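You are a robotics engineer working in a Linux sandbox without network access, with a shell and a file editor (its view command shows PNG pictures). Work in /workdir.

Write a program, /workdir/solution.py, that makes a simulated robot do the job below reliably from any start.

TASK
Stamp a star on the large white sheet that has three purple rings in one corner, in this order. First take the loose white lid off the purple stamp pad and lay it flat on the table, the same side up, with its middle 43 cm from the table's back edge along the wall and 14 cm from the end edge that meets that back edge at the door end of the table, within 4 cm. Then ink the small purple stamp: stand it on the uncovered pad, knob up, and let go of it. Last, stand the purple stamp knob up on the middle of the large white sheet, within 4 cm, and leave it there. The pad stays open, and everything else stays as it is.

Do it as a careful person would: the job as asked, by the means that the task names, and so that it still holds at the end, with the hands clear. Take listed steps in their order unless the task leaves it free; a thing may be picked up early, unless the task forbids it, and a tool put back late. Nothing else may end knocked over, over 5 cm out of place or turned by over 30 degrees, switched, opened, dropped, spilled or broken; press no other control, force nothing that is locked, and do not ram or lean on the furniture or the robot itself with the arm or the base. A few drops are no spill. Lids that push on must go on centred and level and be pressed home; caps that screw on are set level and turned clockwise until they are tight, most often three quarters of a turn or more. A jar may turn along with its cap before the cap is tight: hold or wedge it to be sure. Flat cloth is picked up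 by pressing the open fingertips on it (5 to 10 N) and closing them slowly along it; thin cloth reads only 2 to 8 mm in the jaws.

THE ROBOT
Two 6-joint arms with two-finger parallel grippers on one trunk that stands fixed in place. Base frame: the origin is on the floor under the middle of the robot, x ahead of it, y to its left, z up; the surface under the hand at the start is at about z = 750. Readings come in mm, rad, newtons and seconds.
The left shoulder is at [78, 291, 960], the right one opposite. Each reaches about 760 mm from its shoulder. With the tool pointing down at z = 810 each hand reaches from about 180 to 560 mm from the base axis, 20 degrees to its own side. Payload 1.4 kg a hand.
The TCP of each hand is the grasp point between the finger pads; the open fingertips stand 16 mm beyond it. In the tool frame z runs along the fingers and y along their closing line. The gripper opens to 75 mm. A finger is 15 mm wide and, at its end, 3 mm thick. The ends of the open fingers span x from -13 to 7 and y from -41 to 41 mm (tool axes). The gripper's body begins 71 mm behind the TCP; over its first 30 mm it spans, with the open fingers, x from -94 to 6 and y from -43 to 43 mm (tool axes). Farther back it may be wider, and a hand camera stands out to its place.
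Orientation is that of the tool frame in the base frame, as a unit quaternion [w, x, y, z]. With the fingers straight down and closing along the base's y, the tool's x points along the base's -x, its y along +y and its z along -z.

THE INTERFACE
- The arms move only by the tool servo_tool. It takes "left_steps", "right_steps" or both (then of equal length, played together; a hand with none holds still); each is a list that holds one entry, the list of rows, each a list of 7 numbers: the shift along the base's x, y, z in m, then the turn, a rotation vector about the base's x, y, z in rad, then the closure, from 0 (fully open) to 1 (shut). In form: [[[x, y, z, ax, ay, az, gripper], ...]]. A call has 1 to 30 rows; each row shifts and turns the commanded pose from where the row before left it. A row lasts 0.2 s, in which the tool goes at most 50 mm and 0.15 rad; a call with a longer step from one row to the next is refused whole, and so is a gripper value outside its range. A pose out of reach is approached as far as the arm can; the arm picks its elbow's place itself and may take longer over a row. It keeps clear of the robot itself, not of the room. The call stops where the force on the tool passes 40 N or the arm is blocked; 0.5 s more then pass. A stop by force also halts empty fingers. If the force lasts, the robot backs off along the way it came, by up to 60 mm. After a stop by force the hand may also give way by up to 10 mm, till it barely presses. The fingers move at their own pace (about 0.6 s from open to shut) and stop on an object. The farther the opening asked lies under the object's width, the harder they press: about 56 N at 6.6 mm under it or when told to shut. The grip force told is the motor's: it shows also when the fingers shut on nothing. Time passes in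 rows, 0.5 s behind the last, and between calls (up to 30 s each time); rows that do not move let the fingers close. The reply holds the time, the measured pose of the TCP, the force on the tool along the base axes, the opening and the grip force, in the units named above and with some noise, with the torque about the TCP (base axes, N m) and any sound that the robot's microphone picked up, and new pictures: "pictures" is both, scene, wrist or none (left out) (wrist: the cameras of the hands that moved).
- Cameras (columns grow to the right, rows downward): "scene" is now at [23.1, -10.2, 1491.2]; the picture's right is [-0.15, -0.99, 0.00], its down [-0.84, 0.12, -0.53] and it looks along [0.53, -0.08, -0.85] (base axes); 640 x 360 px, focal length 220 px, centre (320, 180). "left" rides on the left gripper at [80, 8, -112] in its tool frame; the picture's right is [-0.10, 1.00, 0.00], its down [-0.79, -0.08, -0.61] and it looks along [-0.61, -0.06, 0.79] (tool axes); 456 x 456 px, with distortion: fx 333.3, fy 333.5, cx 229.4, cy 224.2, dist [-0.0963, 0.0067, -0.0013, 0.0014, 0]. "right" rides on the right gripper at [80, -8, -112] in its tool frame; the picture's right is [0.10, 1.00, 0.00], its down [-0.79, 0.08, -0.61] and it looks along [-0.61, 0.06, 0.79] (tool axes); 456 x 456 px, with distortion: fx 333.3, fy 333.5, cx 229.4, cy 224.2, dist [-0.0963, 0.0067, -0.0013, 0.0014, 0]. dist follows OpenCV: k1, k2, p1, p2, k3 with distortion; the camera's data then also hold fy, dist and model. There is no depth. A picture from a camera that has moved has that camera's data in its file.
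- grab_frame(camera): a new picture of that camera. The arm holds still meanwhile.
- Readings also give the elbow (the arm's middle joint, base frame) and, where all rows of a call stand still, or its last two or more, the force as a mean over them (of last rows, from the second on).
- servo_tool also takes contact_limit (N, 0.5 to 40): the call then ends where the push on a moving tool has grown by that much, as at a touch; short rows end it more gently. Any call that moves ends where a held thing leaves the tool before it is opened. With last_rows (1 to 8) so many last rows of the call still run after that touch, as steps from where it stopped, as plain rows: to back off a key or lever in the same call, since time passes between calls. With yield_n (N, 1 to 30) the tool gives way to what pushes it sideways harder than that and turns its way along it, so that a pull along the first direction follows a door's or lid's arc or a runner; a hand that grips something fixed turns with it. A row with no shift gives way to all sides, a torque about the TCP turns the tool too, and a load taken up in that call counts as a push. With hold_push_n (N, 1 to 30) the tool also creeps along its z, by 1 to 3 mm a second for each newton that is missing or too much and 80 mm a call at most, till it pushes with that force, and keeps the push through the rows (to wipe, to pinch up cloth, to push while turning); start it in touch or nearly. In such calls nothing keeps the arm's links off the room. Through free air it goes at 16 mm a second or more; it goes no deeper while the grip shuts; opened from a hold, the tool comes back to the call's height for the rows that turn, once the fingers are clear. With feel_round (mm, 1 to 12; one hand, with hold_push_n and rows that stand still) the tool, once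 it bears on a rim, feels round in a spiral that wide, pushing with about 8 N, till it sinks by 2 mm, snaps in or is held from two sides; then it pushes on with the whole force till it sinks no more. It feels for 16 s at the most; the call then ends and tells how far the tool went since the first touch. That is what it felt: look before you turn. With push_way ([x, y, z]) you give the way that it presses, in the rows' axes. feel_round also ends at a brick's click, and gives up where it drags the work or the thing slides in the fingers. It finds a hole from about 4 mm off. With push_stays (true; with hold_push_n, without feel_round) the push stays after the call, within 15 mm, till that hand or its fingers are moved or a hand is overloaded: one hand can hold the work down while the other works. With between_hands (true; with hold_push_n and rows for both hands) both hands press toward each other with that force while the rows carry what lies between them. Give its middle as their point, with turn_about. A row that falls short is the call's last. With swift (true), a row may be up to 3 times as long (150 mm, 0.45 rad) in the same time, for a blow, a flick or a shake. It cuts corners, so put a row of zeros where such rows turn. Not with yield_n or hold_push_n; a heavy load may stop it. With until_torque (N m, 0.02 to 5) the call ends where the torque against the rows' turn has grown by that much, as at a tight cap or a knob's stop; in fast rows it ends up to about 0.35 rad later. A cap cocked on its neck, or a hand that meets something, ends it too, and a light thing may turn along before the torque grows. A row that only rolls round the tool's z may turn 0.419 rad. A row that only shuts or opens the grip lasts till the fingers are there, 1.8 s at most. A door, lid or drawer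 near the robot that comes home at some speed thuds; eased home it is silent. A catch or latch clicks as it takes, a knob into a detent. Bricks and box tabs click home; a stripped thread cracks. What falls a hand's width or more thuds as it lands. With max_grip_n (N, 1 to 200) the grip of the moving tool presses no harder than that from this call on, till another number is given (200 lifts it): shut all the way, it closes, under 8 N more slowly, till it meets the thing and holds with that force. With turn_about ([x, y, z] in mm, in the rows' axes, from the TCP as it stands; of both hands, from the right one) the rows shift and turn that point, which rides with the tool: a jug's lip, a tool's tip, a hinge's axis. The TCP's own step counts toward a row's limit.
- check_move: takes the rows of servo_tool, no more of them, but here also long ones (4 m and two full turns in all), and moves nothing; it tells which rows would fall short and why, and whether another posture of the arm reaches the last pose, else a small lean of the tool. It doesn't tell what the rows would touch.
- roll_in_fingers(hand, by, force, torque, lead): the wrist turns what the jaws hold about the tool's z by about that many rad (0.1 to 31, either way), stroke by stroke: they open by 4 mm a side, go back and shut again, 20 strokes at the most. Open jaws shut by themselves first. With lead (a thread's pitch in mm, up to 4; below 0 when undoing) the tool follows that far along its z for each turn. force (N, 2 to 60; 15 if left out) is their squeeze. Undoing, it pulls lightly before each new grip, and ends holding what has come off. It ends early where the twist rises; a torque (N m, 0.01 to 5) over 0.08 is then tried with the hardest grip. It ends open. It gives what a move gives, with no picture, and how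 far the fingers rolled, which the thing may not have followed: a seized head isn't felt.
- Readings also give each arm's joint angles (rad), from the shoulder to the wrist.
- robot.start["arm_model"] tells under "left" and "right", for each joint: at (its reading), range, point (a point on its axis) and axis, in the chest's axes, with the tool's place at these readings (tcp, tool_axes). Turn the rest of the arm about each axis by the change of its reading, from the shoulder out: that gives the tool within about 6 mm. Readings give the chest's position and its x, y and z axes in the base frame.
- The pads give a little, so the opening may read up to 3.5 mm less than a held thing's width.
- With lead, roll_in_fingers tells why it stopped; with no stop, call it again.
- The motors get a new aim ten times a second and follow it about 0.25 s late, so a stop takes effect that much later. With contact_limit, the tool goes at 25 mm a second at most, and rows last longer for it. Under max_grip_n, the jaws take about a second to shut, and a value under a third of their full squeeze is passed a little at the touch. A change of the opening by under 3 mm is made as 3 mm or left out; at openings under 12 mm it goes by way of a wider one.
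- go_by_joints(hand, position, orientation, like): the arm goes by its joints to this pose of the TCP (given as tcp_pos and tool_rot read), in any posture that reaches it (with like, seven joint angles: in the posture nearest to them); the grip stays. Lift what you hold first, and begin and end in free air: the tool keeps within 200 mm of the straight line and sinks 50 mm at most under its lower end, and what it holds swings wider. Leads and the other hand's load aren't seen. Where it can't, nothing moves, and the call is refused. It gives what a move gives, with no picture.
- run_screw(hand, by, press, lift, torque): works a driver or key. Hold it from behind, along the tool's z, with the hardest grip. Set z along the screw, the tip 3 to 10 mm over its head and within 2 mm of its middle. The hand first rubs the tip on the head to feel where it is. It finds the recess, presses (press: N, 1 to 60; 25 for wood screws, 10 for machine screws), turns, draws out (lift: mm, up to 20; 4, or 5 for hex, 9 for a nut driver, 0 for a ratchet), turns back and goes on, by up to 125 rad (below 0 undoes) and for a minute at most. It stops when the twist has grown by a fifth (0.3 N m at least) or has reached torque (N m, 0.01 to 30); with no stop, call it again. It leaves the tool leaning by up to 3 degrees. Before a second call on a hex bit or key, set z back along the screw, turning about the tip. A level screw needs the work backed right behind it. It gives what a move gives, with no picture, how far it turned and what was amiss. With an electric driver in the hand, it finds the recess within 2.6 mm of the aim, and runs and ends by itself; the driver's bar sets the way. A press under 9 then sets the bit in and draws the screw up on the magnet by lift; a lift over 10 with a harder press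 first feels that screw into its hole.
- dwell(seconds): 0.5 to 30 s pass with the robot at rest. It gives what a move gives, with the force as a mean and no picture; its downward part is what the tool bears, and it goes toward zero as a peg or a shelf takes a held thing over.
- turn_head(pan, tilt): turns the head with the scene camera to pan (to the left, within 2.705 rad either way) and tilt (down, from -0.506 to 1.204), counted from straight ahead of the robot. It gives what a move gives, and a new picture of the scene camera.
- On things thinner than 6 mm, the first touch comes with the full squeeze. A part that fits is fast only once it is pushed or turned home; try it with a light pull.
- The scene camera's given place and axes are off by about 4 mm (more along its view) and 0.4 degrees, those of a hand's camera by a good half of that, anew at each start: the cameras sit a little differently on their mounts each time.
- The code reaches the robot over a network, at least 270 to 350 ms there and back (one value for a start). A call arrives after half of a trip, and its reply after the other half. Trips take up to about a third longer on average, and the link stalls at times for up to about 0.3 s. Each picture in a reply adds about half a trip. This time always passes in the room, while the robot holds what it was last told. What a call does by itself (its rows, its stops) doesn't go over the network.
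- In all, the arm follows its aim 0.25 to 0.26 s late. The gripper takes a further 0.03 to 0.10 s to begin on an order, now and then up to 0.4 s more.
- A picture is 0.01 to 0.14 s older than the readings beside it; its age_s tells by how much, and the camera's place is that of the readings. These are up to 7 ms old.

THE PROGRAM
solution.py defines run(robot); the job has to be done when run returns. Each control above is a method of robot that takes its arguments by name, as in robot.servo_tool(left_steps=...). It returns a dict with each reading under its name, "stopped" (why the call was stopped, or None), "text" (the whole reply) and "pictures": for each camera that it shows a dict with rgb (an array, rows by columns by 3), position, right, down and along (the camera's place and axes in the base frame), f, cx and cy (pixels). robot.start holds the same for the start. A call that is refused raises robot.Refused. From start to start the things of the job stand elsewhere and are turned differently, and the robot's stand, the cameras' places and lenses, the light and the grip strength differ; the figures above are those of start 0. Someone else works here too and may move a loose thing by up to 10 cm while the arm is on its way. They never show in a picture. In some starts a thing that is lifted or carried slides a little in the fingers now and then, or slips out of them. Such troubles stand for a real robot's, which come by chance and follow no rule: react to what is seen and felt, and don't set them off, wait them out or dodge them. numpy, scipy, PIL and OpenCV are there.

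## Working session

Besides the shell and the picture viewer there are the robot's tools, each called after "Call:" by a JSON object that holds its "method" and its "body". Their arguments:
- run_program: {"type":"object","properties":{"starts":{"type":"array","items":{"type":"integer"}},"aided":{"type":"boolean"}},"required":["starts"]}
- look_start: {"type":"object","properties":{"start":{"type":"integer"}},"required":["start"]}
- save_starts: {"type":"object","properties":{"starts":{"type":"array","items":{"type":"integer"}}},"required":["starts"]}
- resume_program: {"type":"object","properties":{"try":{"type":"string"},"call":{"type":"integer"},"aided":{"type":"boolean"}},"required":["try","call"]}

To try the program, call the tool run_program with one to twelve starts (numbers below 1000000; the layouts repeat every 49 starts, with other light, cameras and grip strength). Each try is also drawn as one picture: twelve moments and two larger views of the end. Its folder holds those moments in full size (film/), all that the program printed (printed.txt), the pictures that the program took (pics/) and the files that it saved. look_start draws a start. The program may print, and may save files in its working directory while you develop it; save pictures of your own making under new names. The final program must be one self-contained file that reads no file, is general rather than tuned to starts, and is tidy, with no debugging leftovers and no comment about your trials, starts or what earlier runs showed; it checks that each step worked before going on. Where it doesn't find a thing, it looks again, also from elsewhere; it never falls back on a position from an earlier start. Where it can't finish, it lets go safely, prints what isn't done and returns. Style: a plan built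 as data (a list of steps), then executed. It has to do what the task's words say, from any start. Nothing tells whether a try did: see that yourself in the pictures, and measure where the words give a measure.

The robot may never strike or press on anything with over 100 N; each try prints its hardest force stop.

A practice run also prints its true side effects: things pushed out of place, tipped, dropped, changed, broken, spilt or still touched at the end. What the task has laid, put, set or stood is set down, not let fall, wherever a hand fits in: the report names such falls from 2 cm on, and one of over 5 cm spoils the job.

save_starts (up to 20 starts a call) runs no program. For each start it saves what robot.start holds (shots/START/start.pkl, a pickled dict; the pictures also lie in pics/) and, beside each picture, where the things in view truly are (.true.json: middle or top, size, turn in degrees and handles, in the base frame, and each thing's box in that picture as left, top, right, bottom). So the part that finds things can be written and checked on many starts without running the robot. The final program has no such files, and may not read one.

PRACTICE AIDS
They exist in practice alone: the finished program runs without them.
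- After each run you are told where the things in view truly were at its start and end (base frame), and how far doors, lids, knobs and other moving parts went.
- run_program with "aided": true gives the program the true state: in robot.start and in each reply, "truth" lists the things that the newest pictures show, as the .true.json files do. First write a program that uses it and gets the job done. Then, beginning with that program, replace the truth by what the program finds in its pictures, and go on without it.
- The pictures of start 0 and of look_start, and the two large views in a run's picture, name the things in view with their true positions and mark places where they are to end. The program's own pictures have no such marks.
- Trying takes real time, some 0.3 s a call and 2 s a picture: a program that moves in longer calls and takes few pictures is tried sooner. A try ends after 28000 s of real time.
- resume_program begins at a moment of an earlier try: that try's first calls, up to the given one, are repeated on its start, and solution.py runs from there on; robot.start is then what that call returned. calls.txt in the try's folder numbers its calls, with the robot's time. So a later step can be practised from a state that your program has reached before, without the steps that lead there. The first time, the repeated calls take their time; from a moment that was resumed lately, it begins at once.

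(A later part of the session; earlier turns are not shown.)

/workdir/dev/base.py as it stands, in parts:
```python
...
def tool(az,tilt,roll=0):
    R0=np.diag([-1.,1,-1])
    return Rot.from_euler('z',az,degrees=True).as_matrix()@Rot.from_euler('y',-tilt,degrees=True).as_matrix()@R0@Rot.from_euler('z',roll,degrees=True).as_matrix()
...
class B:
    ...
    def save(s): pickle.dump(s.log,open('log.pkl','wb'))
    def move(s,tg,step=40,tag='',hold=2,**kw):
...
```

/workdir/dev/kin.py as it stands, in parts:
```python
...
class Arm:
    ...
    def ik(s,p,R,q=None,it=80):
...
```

Call:
{"method": "run_program", "body": {"starts": [0], "aided": true}}

```text
start 0: the program ran to its end; ended at 36 s after 13 calls; force stops 0; side effects: none; picture: runs/004_start0/film.png
truly, at the start (base frame, mm): stamp pad lid middle [602.0, 84.0, 758.0], turned -19.0 degrees; door end table area top [357.0, 166.0, 750.0], turned -45.0 degrees; star stamp middle [540.0, -13.0, 763.0], turned 171.0 degrees; stamp pad middle [603.0, 85.0, 757.0], turned -19.0 degrees; stamped sheet middle [681.0, -154.0, 750.0], its own corners [[501.0, -184.0, 750.0], [649.0, -333.0, 750.0], [860.0, -124.0, 750.0], [712.0, 25.0, 750.0]], 100% lying open
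truly, at the end (base frame, mm): stamp pad lid middle [602.0, 84.0, 758.0], turned -19.0 degrees; door end table area top [357.0, 166.0, 750.0], turned -45.0 degrees; star stamp middle [540.0, -13.0, 763.0], turned 171.0 degrees; stamp pad middle [603.0, 85.0, 757.0], turned -19.0 degrees; stamped sheet middle [681.0, -154.0, 750.0], its own corners [[501.0, -184.0, 750.0], [649.0, -333.0, 750.0], [860.0, -124.0, 750.0], [712.0, 25.0, 750.0]], 100% lying open; sun stamp middle [778.0, 71.0, 763.0], turned -45.0 degrees
orce: [-2.78, -4.01, -2.48]
left_ft_torque: [-0.01, -0.05, 0.05]
left_gripper_width: 74.9
left_grasp_force: 0.1
left_joint angles: [-0.908, 0.178, 0.0, 1.548, 1.405, 1.573, -0.038]
left_elbow: [100.9, 353.0, 1220.0]
right_tcp_pos: [228.7, -519.5, 999.7]
right_tool_rot: [0.002, 0.423, 0.906, -0.001]
right_contact_force: [-1.8, 3.6, -2.1]
right_mean force: [-2.24, 3.64, -2.82]
right_ft_torque: [-0.04, -0.02, -0.04]
right_gripper_width: 74.9
right_grasp_force: 0.0
right_joint angles: [-0.911, 0.185, 0.0, 1.545, 1.407, 1.571, -0.037]
right_elbow: [101.9, -354.0, 1220.1]
left joints allow a turn about the tool's z of: [2.094, -2.094]
right joints allow a turn about the tool's z of: [2.094, -2.094]
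chest position: [-0.0, 0.2, 959.9]
chest axes: [[1.0, 0.0, 0.0], [0.0, 1.0, 0.0], [0.0, 0.0, 1.0]]
head pan, tilt: [-0.147, 1.007]
t: 10.9
left_tcp_pos: [228.5, 518.6, 1000.6]
left_tool_rot: [0.003, -0.421, 0.907, 0.002]
left_contact_force: [-1.9, -2.2, -2.1]
left_ft_torque: [0.03, 0.01, 0.04]
left_gripper_width: 74.9
left_grasp_force: 0.1
left_joint angles: [-0.908, 0.18, 0.0, 1.548, 1.408, 1.573, -0.038]
left_elbow: [100.9, 353.0, 1220.0]
right_tcp_pos: [228.9, -519.8, 999.9]
right_tool_rot: [0.003, 0.423, 0.906, -0.002]
right_contact_force: [-2.0, 4.1, -1.9]
right_ft_torque: [-0.03, 0.02, -0.04]
right_gripper_width: 74.9
right_grasp_force: 0.0
right_joint angles: [-0.911, 0.185, 0.0, 1.543, 1.408, 1.569, -0.037]
right_elbow: [101.9, -354.0, 1220.1]
chest position: [-0.0, 0.2, 959.9]
chest axes: [[1.0, 0.0, 0.0], [0.0, 1.0, 0.0], [0.0, 0.0, 1.0]]
head pan, tilt: [2.4, 0.4]
L1 left t 17.8 cmd [470. 140. 900.] err [-0.4 -2.2  4.3] rot [-0.44 -0.52  0.2 ] F [-3.1, 1.3, 0.6] w 74.9 None
L2 left t 20.2 cmd [560. 100. 830.] err [-0.6  1.1  5.7] rot [-0.19 -0.08  0.02] F [-6.6, 3.0, -0.7] w 74.9 None
L3 left t 22.9 cmd [380. 150. 950.] err [ 1.4  0.9 -2.5] rot [ 0.29  0.3  -0.28] F [4.9, -1.2, 0.7] w 74.9 None
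R1 right t 27.3 cmd [450. -90. 880.] err [-1.7  0.4  3.4] rot [ 0.74 -0.45 -0.53] F [-6.0, -2.8, -0.6] w 74.9 None
R2 right t 29.4 cmd [510. -35. 810.] err [ 0.7 -1.4  7.6] rot [ 0.46 -0.26  0.19] F [-1.0, -1.0, 1.6] w 74.9 None
R3 right t 32.4 cmd [ 380. -200.  950.] err [ 1.7  1.1 -1.4] rot [-0.08 -0.42 -0.31] F [3.3, 0.4, 0.3] w 74.9 None
R4 right t 35.5 cmd [ 330. -130. 1020.] err [ 2.6 -1.5  0.4] rot [-0.11  0.08 -0.78] F [2.7, -0.8, 1.3] w 74.9 None
R4 left t 35.5 cmd [420.  80. 950.] err [ 0.1 -0.8 -3.1] rot [ 0.28  1.01 -0.45] F [2.6, -1.3, -0.2] w 74.9 None
```

```bash
cd /workdir; ls runs/004_start0 runs/004_start0/pics | tr '\n' ' '; cat runs/004_start0/calls.txt | cut -c1-150; cat > dev/mont.py <<'E'
import sys
from PIL import Image, ImageDraw
def mont(files,out,cols=3,scale=1):
    ims=[Image.open(f).convert('RGB') for f in files]
    ims=[i.resize((int(i.width*scale),int(i.height*scale)),Image.LANCZOS) for i in ims]
    w=max(i.width for i in ims);h=max(i.height for i in ims)
    m=Image.new('RGB',(w*cols,h*((len(ims)+cols-1)//cols)))
    for k,i in enumerate(ims):
        ImageDraw.Draw(i).text((3,3),files[k].split('/')[-1],fill=(255,255,0))
        m.paste(i,((k%cols)*w,(k//cols)*h))
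    m.save(out)
if __name__=='__main__': mont(sys.argv[4:],sys.argv[1],int(sys.argv[2]),float(sys.argv[3]))
E
python3 dev/mont.py /tmp/a.png 2 1 $(ls runs/004_start0/pics/*scene.png | head -6 | tail -6)
```

```text
runs/004_start0: calls.txt film film.png log.pkl pics printed.txt solution.py  runs/004_start0/pics: 000_left.json 000_left.png 000_right.json 000_right.png 000_scene.json 000_scene.png 002_scene.json 002_scene.png 003_scene.json 003_scene.png 004_scene.json 004_scene.png 005_scene.json 005_scene.png 006_scene.json 006_scene.png 007_left.json 007_left.png 007_scene.json 007_scene.png 008_left.json 008_left.png 008_scene.json 008_scene.png 009_left.json 009_left.png 009_scene.json 009_scene.png 010_right.json 010_right.png 010_scene.json 010_scene.png 011_right.json 011_right.png 011_scene.json 011_scene.png 012_right.json 012_right.png 012_scene.json 012_scene.png 013_left.json 013_left.png 013_right.json 013_right.png 013_scene.json 013_scene.png 1 3.3 s servo_tool
2 5.0 s turn_head
3 6.8 s turn_head
4 8.8 s turn_head
5 10.9 s turn_head
6 14.0 s turn_head
7 17.8 s servo_tool
8 20.2 s servo_tool
9 22.9 s servo_tool
10 27.3 s servo_tool
11 29.4 s servo_tool
12 32.4 s servo_tool
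13 35.5 s servo_tool
```

View /tmp/a.png

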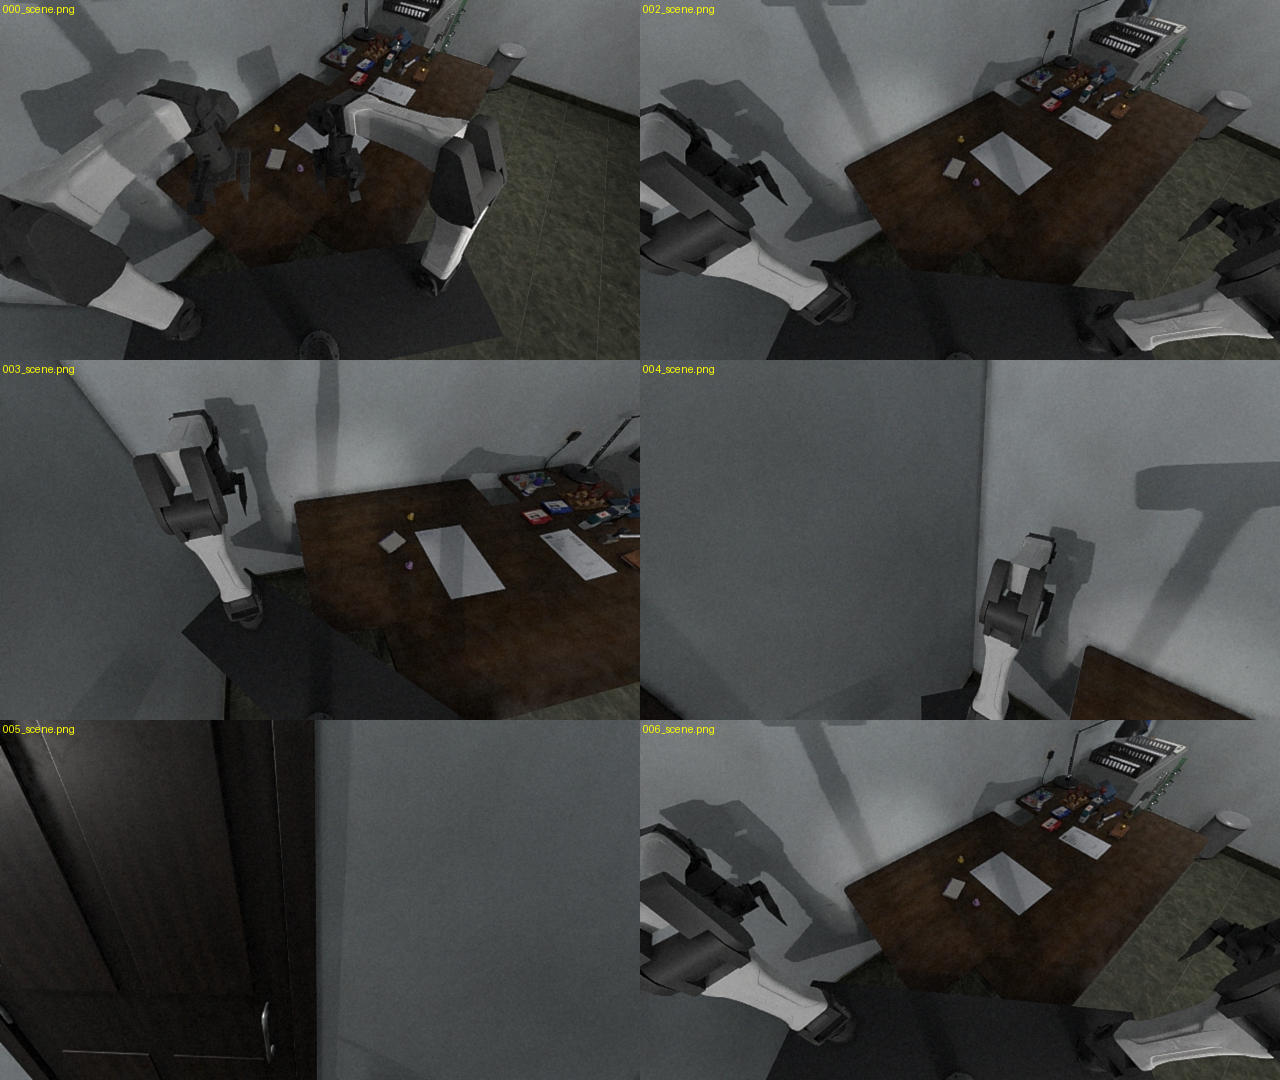

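```bash
cd /workdir; R=runs/004_start0/pics; python3 dev/mont.py /tmp/a.png 3 1 $R/007_left.png $R/008_left.png $R/010_right.png $R/011_right.png $R/013_left.png $R/013_right.png
```

```text
(no output)
```

View /tmp/a.png

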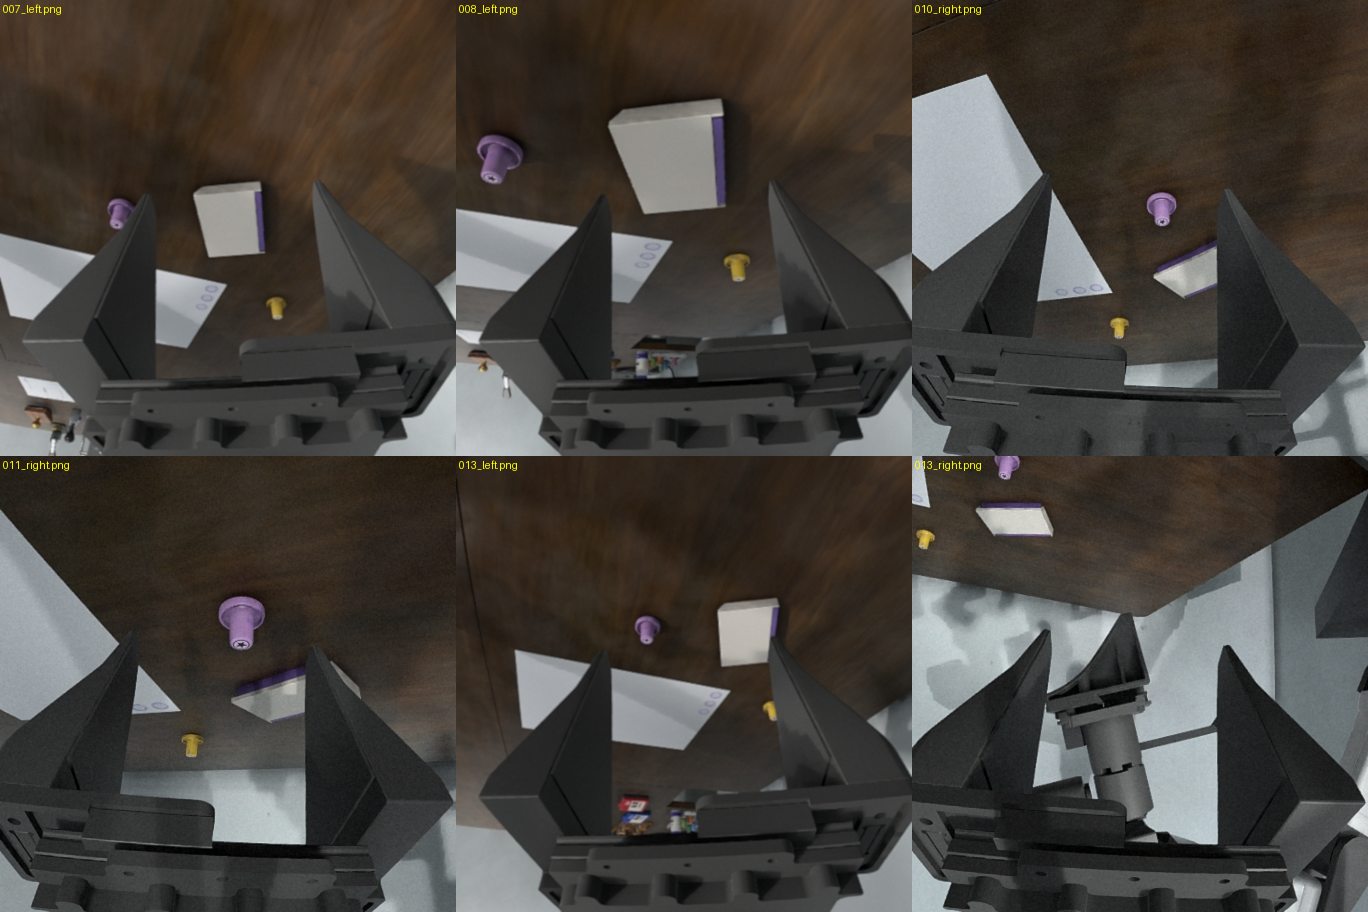

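```bash
cd /workdir; python3 -c "
from PIL import Image
R='runs/004_start0/pics/'
m=Image.new('RGB',(1500,1000))
m.paste(Image.open(R+'008_left.png').crop((140,85,290,225)).resize((750,700),Image.BICUBIC),(0,0))
m.paste(Image.open(R+'011_right.png').crop((200,130,380,290)).resize((750,667),Image.BICUBIC),(750,0))
m.paste(Image.open(R+'013_right.png').crop((50,30,160,90)).resize((550,300),Image.BICUBIC),(0,700))
m.paste(Image.open(R+'013_scene.png').crop((160,90,460,270)).resize((550,330),Image.BICUBIC).point(lambda v:min(255,v*2)),(750,670))
m.save('/tmp/a.png')
"; head -c 1500 runs/004_start0/printed.txt
```

```text
[{'name': 'stamp pad lid', 'centre': [602.0, 84.0, 758.0], 'size': [92.0, 63.0, 13.0], 'yaw': -19.0, 'tilt': 0, 'foot_top_z': [752.0, 765.0]}, {'name': 'door end table area', 'top': [357.0, 166.0, 750.0], 'size': [230.0, 320.0], 'yaw': -45.0}, {'name': 'star stamp', 'centre': [540.0, -13.0, 763.0], 'size': [27.0, 27.0, 27.0], 'yaw': 171.0, 'tilt': 0, 'foot_top_z': [750.0, 777.0]}, {'name': 'stamp pad', 'centre': [603.0, 85.0, 757.0], 'size': [86.0, 60.0, 14.0], 'yaw': -19.0, 'tilt': 0, 'foot_top_z': [750.0, 764.0]}, {'name': 'stamped sheet', 'centre': [681.0, -154.0, 750.0], 'corners': [[860.0, -124.0, 750.0], [712.0, 25.0, 750.0], [501.0, -184.0, 750.0], [649.0, -333.0, 750.0]], 'top_z': 750.0, 'own_corners': [[501.0, -184.0, 750.0], [649.0, -333.0, 750.0], [860.0, -124.0, 750.0], [712.0, 25.0, 750.0]], 'lies_open': 1.0}]
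park left t 3.3 cmd [ 230.  520. 1000.] err [-1.2 -1.   0.3] rot [ 0.35 -0.21 -0.2 ] F [-1.4, -4.1, -2.8] w 74.9 None
park right t 3.3 cmd [ 230. -520. 1000.] err [-1.3  0.5 -0.3] rot [-0.2  -0.16 -0.05] F [-1.8, 3.6, -2.1] w 74.9 None
t: 3.3
left_tcp_pos: [228.8, 519.0, 1000.3]
left_tool_rot: [0.003, -0.421, 0.907, 0.002]
left_contact_force: [-1.4, -4.1, -2.8]
left_mean force: [-2.78, -4.01, -2.48]
left_ft_torque: [-0.01, -0.05, 0.05]
left_gripper_width: 74.9
left_grasp_force: 0.1
left_joint angles: [-0.908, 0.178, 0.0, 1.548, 1.405, 1.573, -0.038]
left_elbow: [100.9, 353.0, 1220.0]
right_tcp_pos: [228.7, -519.5, 999.7]
right_tool_rot: [0.002, 0.423, 0.906
```

View /tmp/a.png

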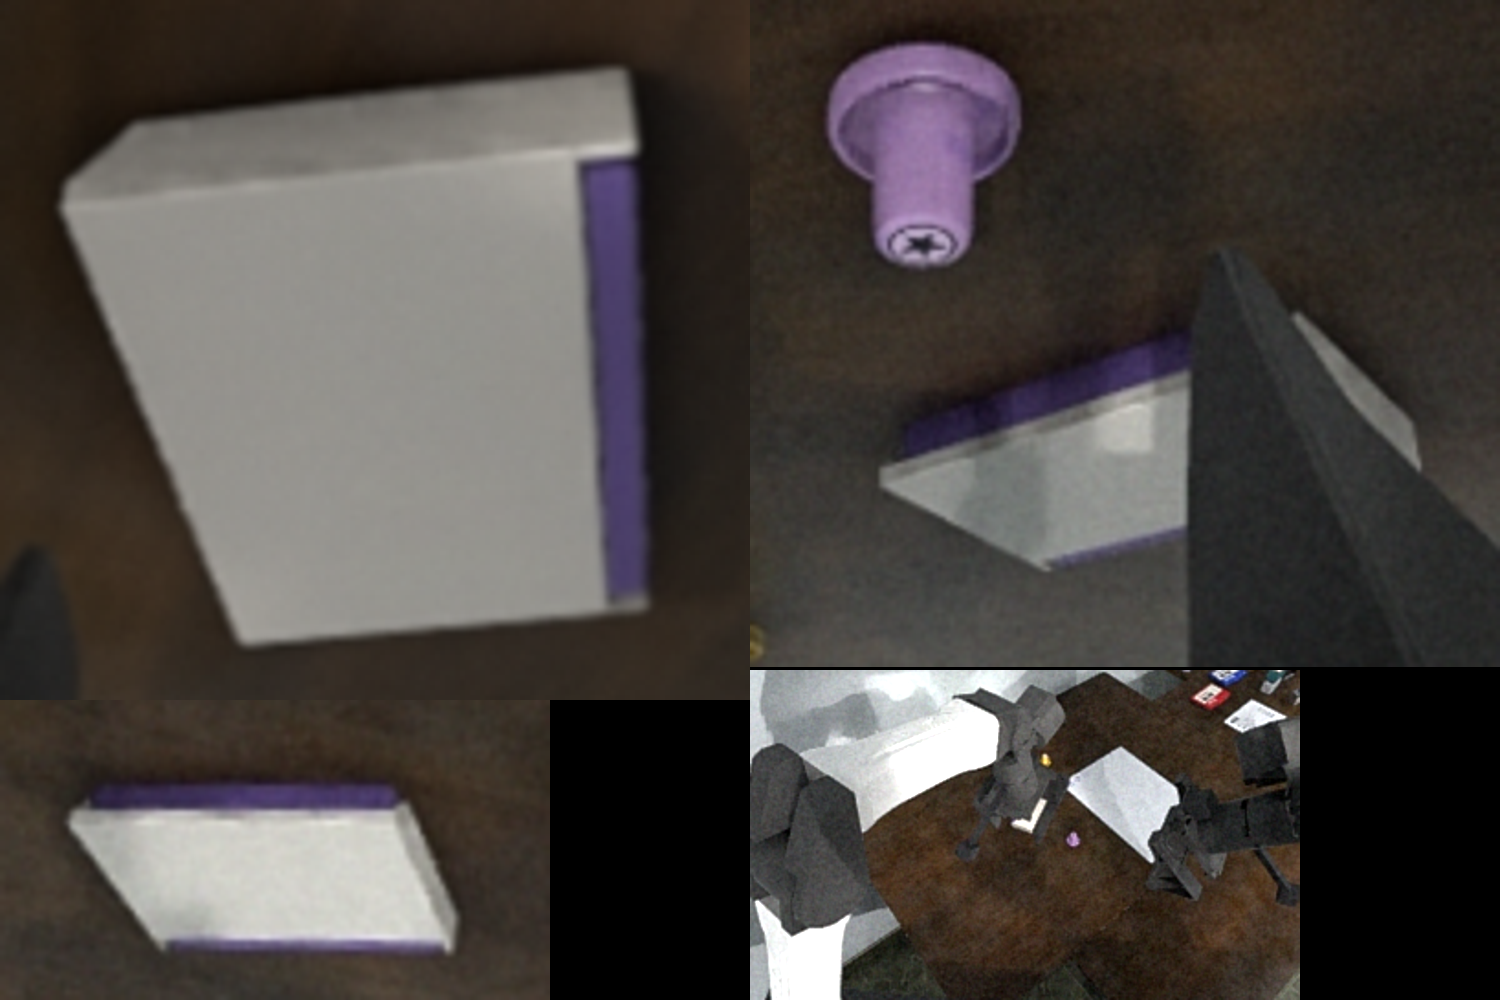

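```bash
cd /workdir; cat > dev/cam.py <<'E'
import numpy as np, cv2, json, pickle
from scipy.spatial.transform import Rotation as Rot
np.set_printoptions(precision=2,suppress=True,linewidth=200)
def KD(p): return np.array([[p['f'],0,p['cx']],[0,p.get('fy',p['f']),p['cy']],[0,0,1.]]),np.array(p.get('dist',[0]*5),float)
def proj(p,X):
    K,D=KD(p); R=np.array([p['right'],p['down'],p['along']]); Y=(np.atleast_2d(X)-p['position'])@R.T
    return cv2.projectPoints(Y,np.zeros(3),np.zeros(3),K,D)[0][:,0]
def box(c,size,yaw,z):
    a=np.radians(yaw);u=np.array([np.cos(a),np.sin(a),0]);v=np.array([-np.sin(a),np.cos(a),0])
    return np.array([np.array([c[0],c[1],z])+i*u*size[0]/2+j*v*size[1]/2 for i,j in[(-1,-1),(1,-1),(1,1),(-1,1)]])
E
python3 -c "
import sys; sys.path.insert(0,'dev')
from cam import *
log=pickle.load(open('runs/004_start0/log.pkl','rb'))
ims=[]
for tag,r in log:
    for c,p in r['pictures'].items():
        if c=='scene' or tag in('R4',): continue
        im=p['rgb'][...,::-1].copy()
        for P in [box((602,84),(92,63),-19,765),np.array([[501,-184,750],[649,-333,750],[860,-124,750],[712,25,750.]]),np.array([[540,-13,750],[540,-13,777.]]),np.array([[778,71,750],[778,71,777.]])]:
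            Q=np.vstack([np.linspace(P[i],P[(i+1)%len(P)],20) for i in range(len(P))])
            cv2.polylines(im,[np.round(proj(p,Q)).astype(np.int32)],True,(0,255,0))
        ims.append(im)
cv2.imwrite('/tmp/a.png',np.vstack([np.hstack(ims[:3]),np.hstack(ims[3:6])]))
print(log[-1][1].keys())
"
```

```text
dict_keys(['stopped', 'text', 't', 'left_tcp_pos', 'left_tool_rot', 'left_contact_force', 'left_mean force', 'left_ft_torque', 'left_gripper_width', 'left_grasp_force', 'left_joint angles', 'left_elbow', 'right_tcp_pos', 'right_tool_rot', 'right_contact_force', 'right_mean force', 'right_ft_torque', 'right_gripper_width', 'right_grasp_force', 'right_joint angles', 'right_elbow', "left joints allow a turn about the tool's z of", "right joints allow a turn about the tool's z of", 'chest position', 'chest axes', 'head pan, tilt', 'truth', 'pictures'])
```

View /tmp/a.png

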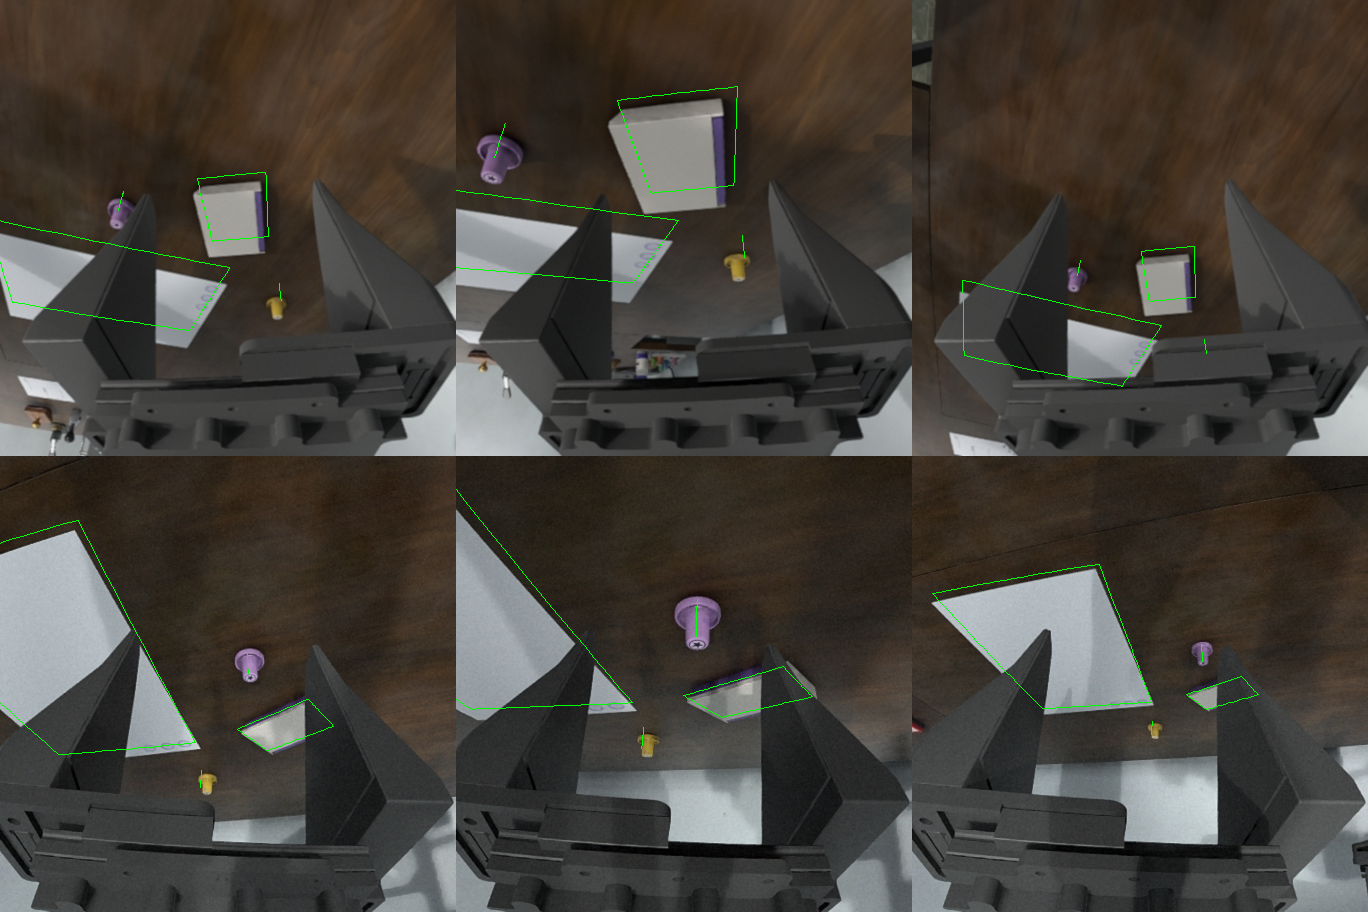

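```bash
cd /workdir; cat dev/base.py > solution.py; cat >> solution.py <<'E'
def campose(target,az,tilt,dist,off=0.0):
    R=tool(az,tilt)
    d=R@np.array([-0.61,0,0.79]); dn=R@np.array([-0.79,0,-0.61])
    d=d*np.cos(off)-dn*np.sin(off)
    return np.array(target)-d*dist-R@np.array([80,0,-112.]),R
def run(robot):
    b=B(robot)
    r=b.move({'right':((230,-520,1000),tool(-50,0))},tag='park')
    T=(602,84,760)
    for az,tilt,dist in [(-19,15,215),(-70,25,220),(-100,20,230),(30,25,220)]:
        p,R=campose(T,az,tilt,dist,0.3)
        print(p)
        b.move({'left':(p+[0,0,50],R)},tag='L')
        b.move({'left':(p,R)},tag='L',pictures='wrist')
        b.move({'left':(p+[0,0,70],R)},tag='L')
    b.move({'left':((230,400,1000),tool(20,0))},tag='park')
    b.move({'right':((400,-150,950),tool(20,10))},tag='park')
    for az,tilt,dist in [(30,35,200),(71,35,210)]:
        p,R=campose(T,az,tilt,dist,0.2)
        print(p)
        b.move({'right':(p+[0,0,50],R)},tag='R')
        b.move({'right':(p,R)},tag='R',pictures='both')
        b.move({'right':(p+[0,0,70],R)},tag='R')
    b.save()
E
python3 -c "
exec(open('solution.py').read())
import sys; sys.path.insert(0,'dev')
from kin import Arm
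st=pickle.load(open('shots/0/start.pkl','rb'))
for h,L in [('left',[(-19,15,215,.3),(-70,25,220,.3),(-100,20,230,.3),(30,25,220,.3)]),('right',[(30,35,200,.2),(71,35,210,.2)])]:
  for a in L:
    p,R=campose((602,84,760),*a); print(h,a,p,Arm(st,h).ik(p,R))
"
```

```text
left (-19, 15, 215, 0.3) [584.69  89.96 847.26] (array([0.38, 1.21, 0.48, 1.17, 1.58, 0.05]), np.float64(21.98740698945757))
left (-70, 25, 220, 0.3) [589.43 118.52 846.25] (array([ 0.29,  1.32,  0.24,  1.31,  1.22, -0.89]), np.float64(0.6601052187249061))
left (-100, 20, 230, 0.3) [608.18 119.02 856.72] (array([ 0.29,  1.24,  0.4 ,  1.39,  1.22, -1.44]), np.float64(39.547745699482235))
left (30, 25, 220, 0.3) [570.18  65.63 846.25] (array([0.48, 1.43, 0.03, 1.43, 1.93, 0.95]), np.float64(5.94824997030328))
right (30, 35, 200, 0.2) [562.87  61.41 810.26] (array([0.63, 1.21, 0.69, 0.64, 1.63, 0.09]), np.float64(0.04510978083906839))
right (71, 35, 210, 0.2) [584.44  33.01 815.07] (array([ 0.5 ,  1.45,  0.18,  1.03,  1.18, -0.64]), np.float64(12.982935158346997))
```

```bash
cd /workdir; sed -i 's/\[(-19,15,215),(-70,25,220),(-100,20,230),(30,25,220)\]/[(-19,25,205),(-70,35,200),(-90,35,230),(20,35,210)]/; s/\[(30,35,200),(71,35,210)\]/[(30,37,190),(71,45,210)]/' solution.py
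python3 -c "
exec(open('solution.py').read())
import sys; sys.path.insert(0,'dev')
from kin import Arm
st=pickle.load(open('shots/0/start.pkl','rb'))
for h,L,o in [('left',[(-19,25,205),(-70,35,200),(-90,35,230),(20,35,210)],.3),('right',[(30,37,190),(71,45,210)],.2)]:
  for a in L:
    p,R=campose((602,84,760),*a,o); print(h,a,p,p+R@[80,0,-112],Arm(st,h).ik(p,R))
"
```

```text
left (-19, 25, 205) [577.36  92.49 835.75] [464.05 131.5  903.45] (array([0.38, 1.02, 0.89, 0.79, 1.59, 0.05]), np.float64(0.023956464108527517))
left (-70, 35, 200) [590.13 116.62 827.25] [545.74 238.56 873.11] (array([ 0.25,  1.05,  0.9 ,  0.82,  1.08, -0.88]), np.float64(0.004644328491513542))
left (-90, 35, 230) [602.   143.38 844.22] [602.   273.15 890.08] (array([ 0.18,  1.4 ,  0.13,  1.48,  0.97, -1.35]), np.float64(18.304656769246))
left (20, 35, 210) [561.66  69.32 832.91] [439.71  24.93 878.76] (array([0.51, 0.95, 1.07, 0.69, 2.02, 0.76]), np.float64(0.0350381685964673))
right (30, 37, 190) [569.09  65.   804.16] [455.39  -0.65 845.46] (array([0.63, 1.21, 0.72, 0.57, 1.64, 0.09]), np.float64(0.0012487791671208289))
right (71, 45, 210) [581.6   24.74 804.87] [ 537.4  -103.62  827.5 ] (array([ 0.46,  1.15,  0.88,  0.5 ,  1.05, -0.61]), np.float64(0.04179134819053526))
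```

Call:
{"method": "run_program", "body": {"starts": [0]}}

```text
start 0: the program ran to its end; ended at 48 s after 21 calls; force stops 0; side effects: none; picture: runs/005_start0/film.png
truly, at the start (base frame, mm): stamp pad lid middle [602.0, 84.0, 758.0], turned -19.0 degrees; door end table area top [357.0, 166.0, 750.0], turned -45.0 degrees; star stamp middle [540.0, -13.0, 763.0], turned 171.0 degrees; stamp pad middle [603.0, 85.0, 757.0], turned -19.0 degrees; stamped sheet middle [681.0, -154.0, 750.0], its own corners [[501.0, -184.0, 750.0], [649.0, -333.0, 750.0], [860.0, -124.0, 750.0], [712.0, 25.0, 750.0]], 100% lying open
truly, at the end (base frame, mm): stamp pad lid middle [602.0, 84.0, 758.0], turned -19.0 degrees; door end table area top [357.0, 166.0, 750.0], turned -45.0 degrees; star stamp middle [540.0, -13.0, 763.0], turned 171.0 degrees; stamp pad middle [603.0, 85.0, 757.0], turned -19.0 degrees; stamped sheet middle [681.0, -154.0, 750.0], its own corners [[501.0, -184.0, 750.0], [649.0, -333.0, 750.0], [860.0, -124.0, 750.0], [712.0, 25.0, 750.0]], 100% lying open; sun stamp middle [778.0, 71.0, 763.0], turned -45.0 degrees
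rr [ 0.24 -1.79  2.85] rot [ 0.01 -0.42  0.03] F [-10.5, 3.6, -2.0] w 74.9 None
L left t 8.1 cmd [577.36  92.49 835.75] err [-1.16 -1.49 -4.45] rot [0.51 0.56 0.1 ] F [6.8, -3.1, 0.2] w 74.9 None
L left t 9.9 cmd [577.36  92.49 905.75] err [-1.76 -0.49  1.75] rot [ 0.18 -0.09  0.06] F [-11.0, 4.4, -3.4] w 74.9 None
[590.13 116.62 827.25]
L left t 12.8 cmd [590.13 116.62 877.25] err [ 0.67 -1.22  4.75] rot [ 0.12 -0.8  -0.1 ] F [-12.6, 1.7, -1.5] w 74.9 None
L left t 14.4 cmd [590.13 116.62 827.25] err [ 1.67 -1.02  7.15] rot [ 0.11 -0.62 -0.08] F [2.2, -1.1, 2.0] w 74.9 None
L left t 16.2 cmd [590.13 116.62 897.25] err [-0.53 -0.02  5.85] rot [ 0.03 -0.74 -0.13] F [-12.4, 2.1, -2.1] w 74.9 None
[602.   143.38 844.22]
L left t 17.4 cmd [602.   143.38 894.22] err [ -5.5  -20.08  15.88] rot [-0.6  -2.21 14.32] F [-6.5, 1.3, 1.1] w 74.9 None
L left t 19.1 cmd [602.   143.38 844.22] err [-15.5  -17.78  -9.52] rot [ 0.84  1.8  14.34] F [13.3, -2.9, -0.1] w 74.9 None
L left t 20.4 cmd [602.   143.38 914.22] err [ -6.5  -18.98  -4.82] rot [-0.45 -2.01 14.44] F [-7.7, 0.5, 0.3] w 74.9 None
[561.66  69.32 832.91]
L left t 24.9 cmd [561.66  69.32 882.91] err [ -8.86 -18.22 -11.01] rot [-0.57 -0.3  14.08] F [-6.5, 5.7, -0.6] w 74.9 None
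L left t 26.6 cmd [561.66  69.32 832.91] err [-10.16 -18.32 -14.51] rot [-0.16  0.29 13.98] F [3.5, -2.4, 0.4] w 74.9 None
L left t 28.3 cmd [561.66  69.32 902.91] err [-10.56 -17.32 -10.91] rot [-0.49 -0.14 14.09] F [-8.6, 7.4, -1.8] w 74.9 None
park left t 32.0 cmd [ 230.  400. 1000.] err [ -7.  -15.9 -16.4] rot [ 8.44  2.42 11.51] F [2.2, 0.2, 1.4] w 74.9 None
park right t 35.4 cmd [ 400. -150.  950.] err [-2.1 -1.3  0.9] rot [ 0.59  0.21 -0.64] F [-5.0, -1.4, -1.0] w 74.9 None
[569.09  65.   804.16]
R right t 38.2 cmd [569.09  65.   854.16] err [ 1.21 -1.5   7.14] rot [ 0.87 -0.43 -0.42] F [-7.0, -6.1, -0.2] w 74.9 None
R right t 39.9 cmd [569.09  65.   804.16] err [ 2.31 -0.2  10.74] rot [ 1.  -0.5 -0.4] F [0.7, 0.6, 2.0] w 74.9 None
R right t 41.8 cmd [569.09  65.   874.16] err [ 1.31 -1.7   5.54] rot [ 0.7  -0.36 -0.34] F [-6.4, -4.4, -1.4] w 74.9 None
[581.6   24.74 804.87]
R right t 44.5 cmd [581.6   24.74 854.87] err [1.3  1.36 7.93] rot [ 0.62 -0.69 -0.01] F [-4.3, 0.5, -0.4] w 74.9 None
R right t 46.2 cmd [581.6   24.74 804.87] err [1.   1.46 9.23] rot [ 0.42 -0.34 -0.14] F [0.3, 0.3, 2.3] w 74.9 None
R right t 48.2 cmd [581.6   24.74 874.87] err [ -2.9   -1.24 -16.17] rot [-0.51  1.59 -0.12] F [1.5, 0.9, -2.9] w 74.9 None
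```

```bash
cd /workdir; python3 -c "
import sys; sys.path.insert(0,'dev')
from cam import *
log=pickle.load(open('runs/005_start0/log.pkl','rb'))
ims=[]
for tag,r in log:
    for c,p in r['pictures'].items():
        if c=='scene': continue
        u,v=proj(p,np.array([602,84,760.]))[0].astype(int); v+=12
        v=max(v,85)
        ims.append(cv2.resize(p['rgb'][v-85:v+85,u-110:u+110,::-1],None,fx=2.5,fy=2.5,interpolation=cv2.INTER_CUBIC))
cv2.imwrite('/tmp/a.png',np.vstack([np.hstack(ims[:2]),np.hstack(ims[2:4]),np.hstack(ims[4:6])]))
"
```

```text
(no output)
```

View /tmp/a.png

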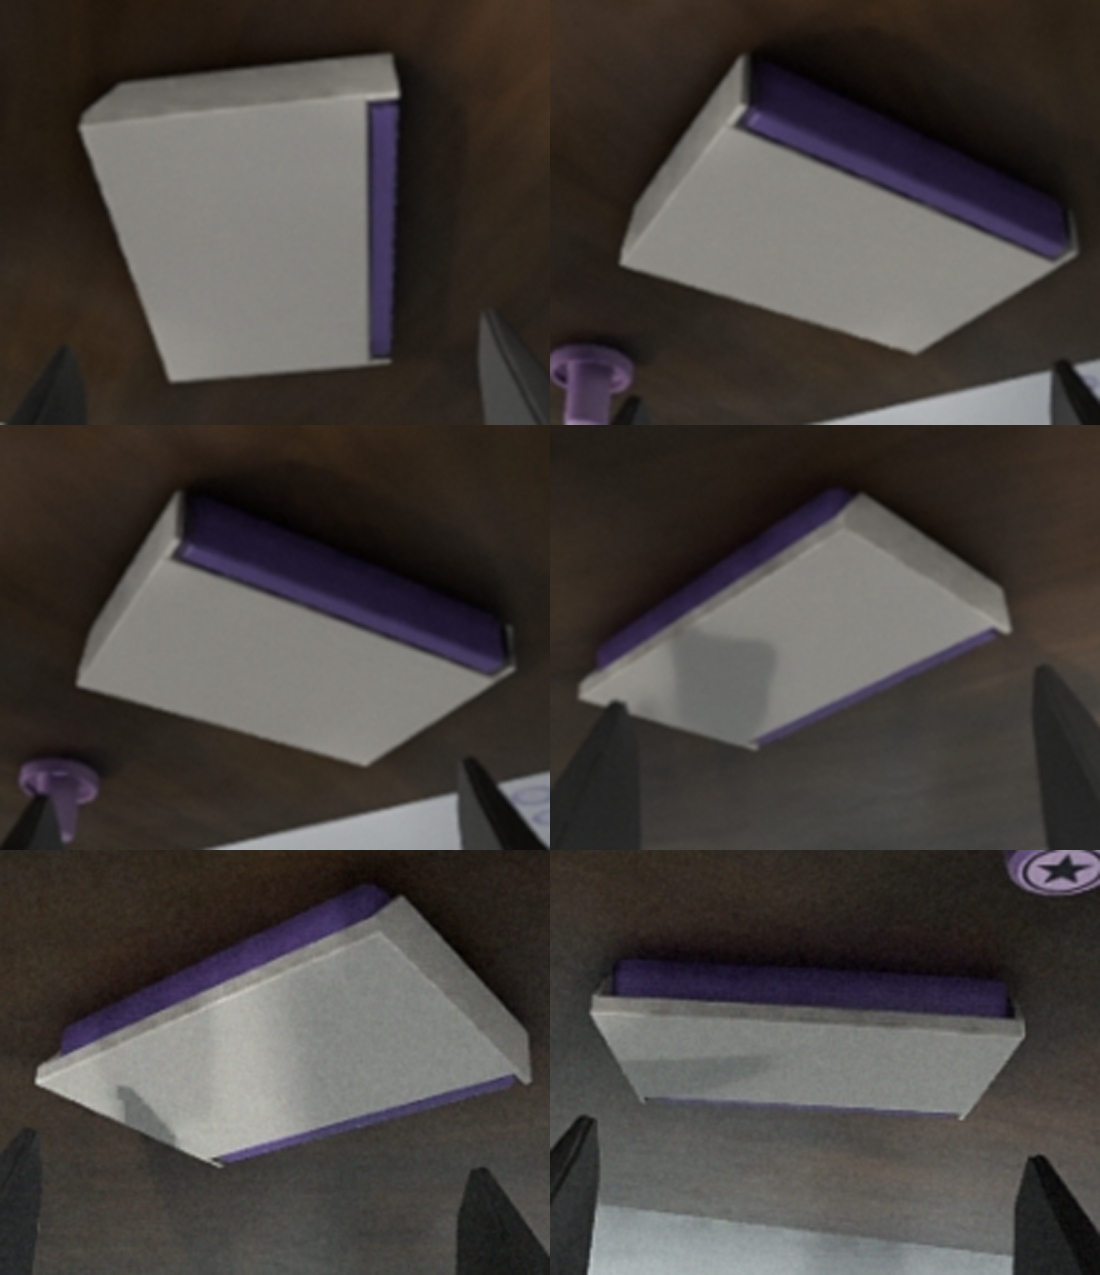

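```bash
cd /workdir; python3 -c "
import sys; sys.path.insert(0,'dev')
from cam import *
from PIL import Image
import glob
# median picture of each hand across starts, to see the gripper's outline
for c in ['left','right']:
    A=np.array([np.array(Image.open(f'shots/{s}/pics/000_{c}.png').convert('RGB')) for s in range(40)]).astype(float)
    cv2.imwrite(f'/tmp/med_{c}.png',np.clip(A.mean(0)*2,0,255)[...,::-1])
a=np.hstack([cv2.imread('/tmp/med_left.png'),cv2.imread('/tmp/med_right.png')])
rows=[a]
for s in [5,9,14]:
    rows.append(np.hstack([cv2.imread(f'shots/{s}/pics/000_{c}.png') for c in['left','right']]))
cv2.imwrite('/tmp/a.png',cv2.resize(np.vstack([np.hstack(rows[:2]),np.hstack(rows[2:])]),None,fx=.85,fy=.85))
def qR(q): return Rot.from_quat([q[1],q[2],q[3],q[0]]).as_matrix()
for s in range(6):
  d=pickle.load(open(f'shots/{s}/start.pkl','rb'))
  for c in['left','right']:
    p=d['pictures'][c]; R=qR(d[c+'_tool_rot'])
    print(s,c,R.T@(p['position']-d[c+'_tcp_pos']),R.T@p['along'],p['f'],p['cx'],p['cy'],p['dist'],p['rgb'].shape,d['pictures']['scene']['f'],d['pictures']['scene'].get('dist'))
for s in [0,1,6,20]:
  for t in json.load(open(f'shots/{s}/pics/000_scene.true.json'))['things']:
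    if 'pad' in t['name']: print(s,t['name'],t['centre'])
"
```

```text
0 left [  80.36    7.64 -112.34] [-0.61 -0.06  0.79] 333.3 229.4 224.2 [-0.1   0.01 -0.    0.    0.  ] (456, 456, 3) 220.3 None
0 right [  78.96   -8.51 -112.1 ] [-0.61  0.06  0.79] 333.3 229.4 224.2 [-0.1   0.01 -0.    0.    0.  ] (456, 456, 3) 220.3 None
1 left [  79.76    7.41 -112.29] [-0.61 -0.06  0.79] 333.3 229.4 224.2 [-0.1   0.01 -0.    0.    0.  ] (456, 456, 3) 215.2 None
1 right [  79.3    -7.65 -112.3 ] [-0.61  0.06  0.79] 333.3 229.4 224.2 [-0.1   0.01 -0.    0.    0.  ] (456, 456, 3) 215.2 None
2 left [  80.29    7.44 -112.52] [-0.61 -0.06  0.79] 333.3 229.4 224.2 [-0.1   0.01 -0.    0.    0.  ] (456, 456, 3) 275.4 None
2 right [  78.76   -7.81 -112.26] [-0.61  0.06  0.79] 333.3 229.4 224.2 [-0.1   0.01 -0.    0.    0.  ] (456, 456, 3) 275.4 None
3 left [  79.72    7.5  -112.1 ] [-0.61 -0.06  0.79] 333.3 229.4 224.2 [-0.1   0.01 -0.    0.    0.  ] (456, 456, 3) 257.0 None
3 right [  79.13   -7.76 -112.02] [-0.61  0.06  0.79] 333.3 229.4 224.2 [-0.1   0.01 -0.    0.    0.  ] (456, 456, 3) 257.0 None
4 left [  79.94    7.27 -112.49] [-0.61 -0.06  0.79] 333.3 229.4 224.2 [-0.1   0.01 -0.    0.    0.  ] (456, 456, 3) 258.9 None
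4 right [  78.83   -7.57 -111.98] [-0.61  0.06  0.79] 333.3 229.4 224.2 [-0.1   0.01 -0.    0.    0.  ] (456, 456, 3) 258.9 None
5 left [  80.07    7.35 -112.29] [-0.61 -0.06  0.79] 333.3 229.4 224.2 [-0.1   0.01 -0.    0.    0.  ] (456, 456, 3) 257.7 None
5 right [  79.12   -7.59 -112.01] [-0.61  0.06  0.79] 333.3 229.4 224.2 [-0.1   0.01 -0.    0.    0.  ] (456, 456, 3) 257.7 None
0 stamp pad lid [602.0, 84.0, 758.0]
0 stamp pad [603.0, 85.0, 757.0]
1 stamp pad lid [638.0, 119.0, 758.0]
1 stamp pad [638.0, 120.0, 757.0]
6 stamp pad lid [638.0, 49.0, 758.0]
6 stamp pad [638.0, 50.0, 757.0]
20 stamp pad lid [638.0, 48.0, 758.0]
20 stamp pad [638.0, 50.0, 757.0][ WARN:0@1.312] global loadsave.cpp:1063 imwrite_ Unsupported depth image for selected encoder is fallbacked to CV_8U.
```

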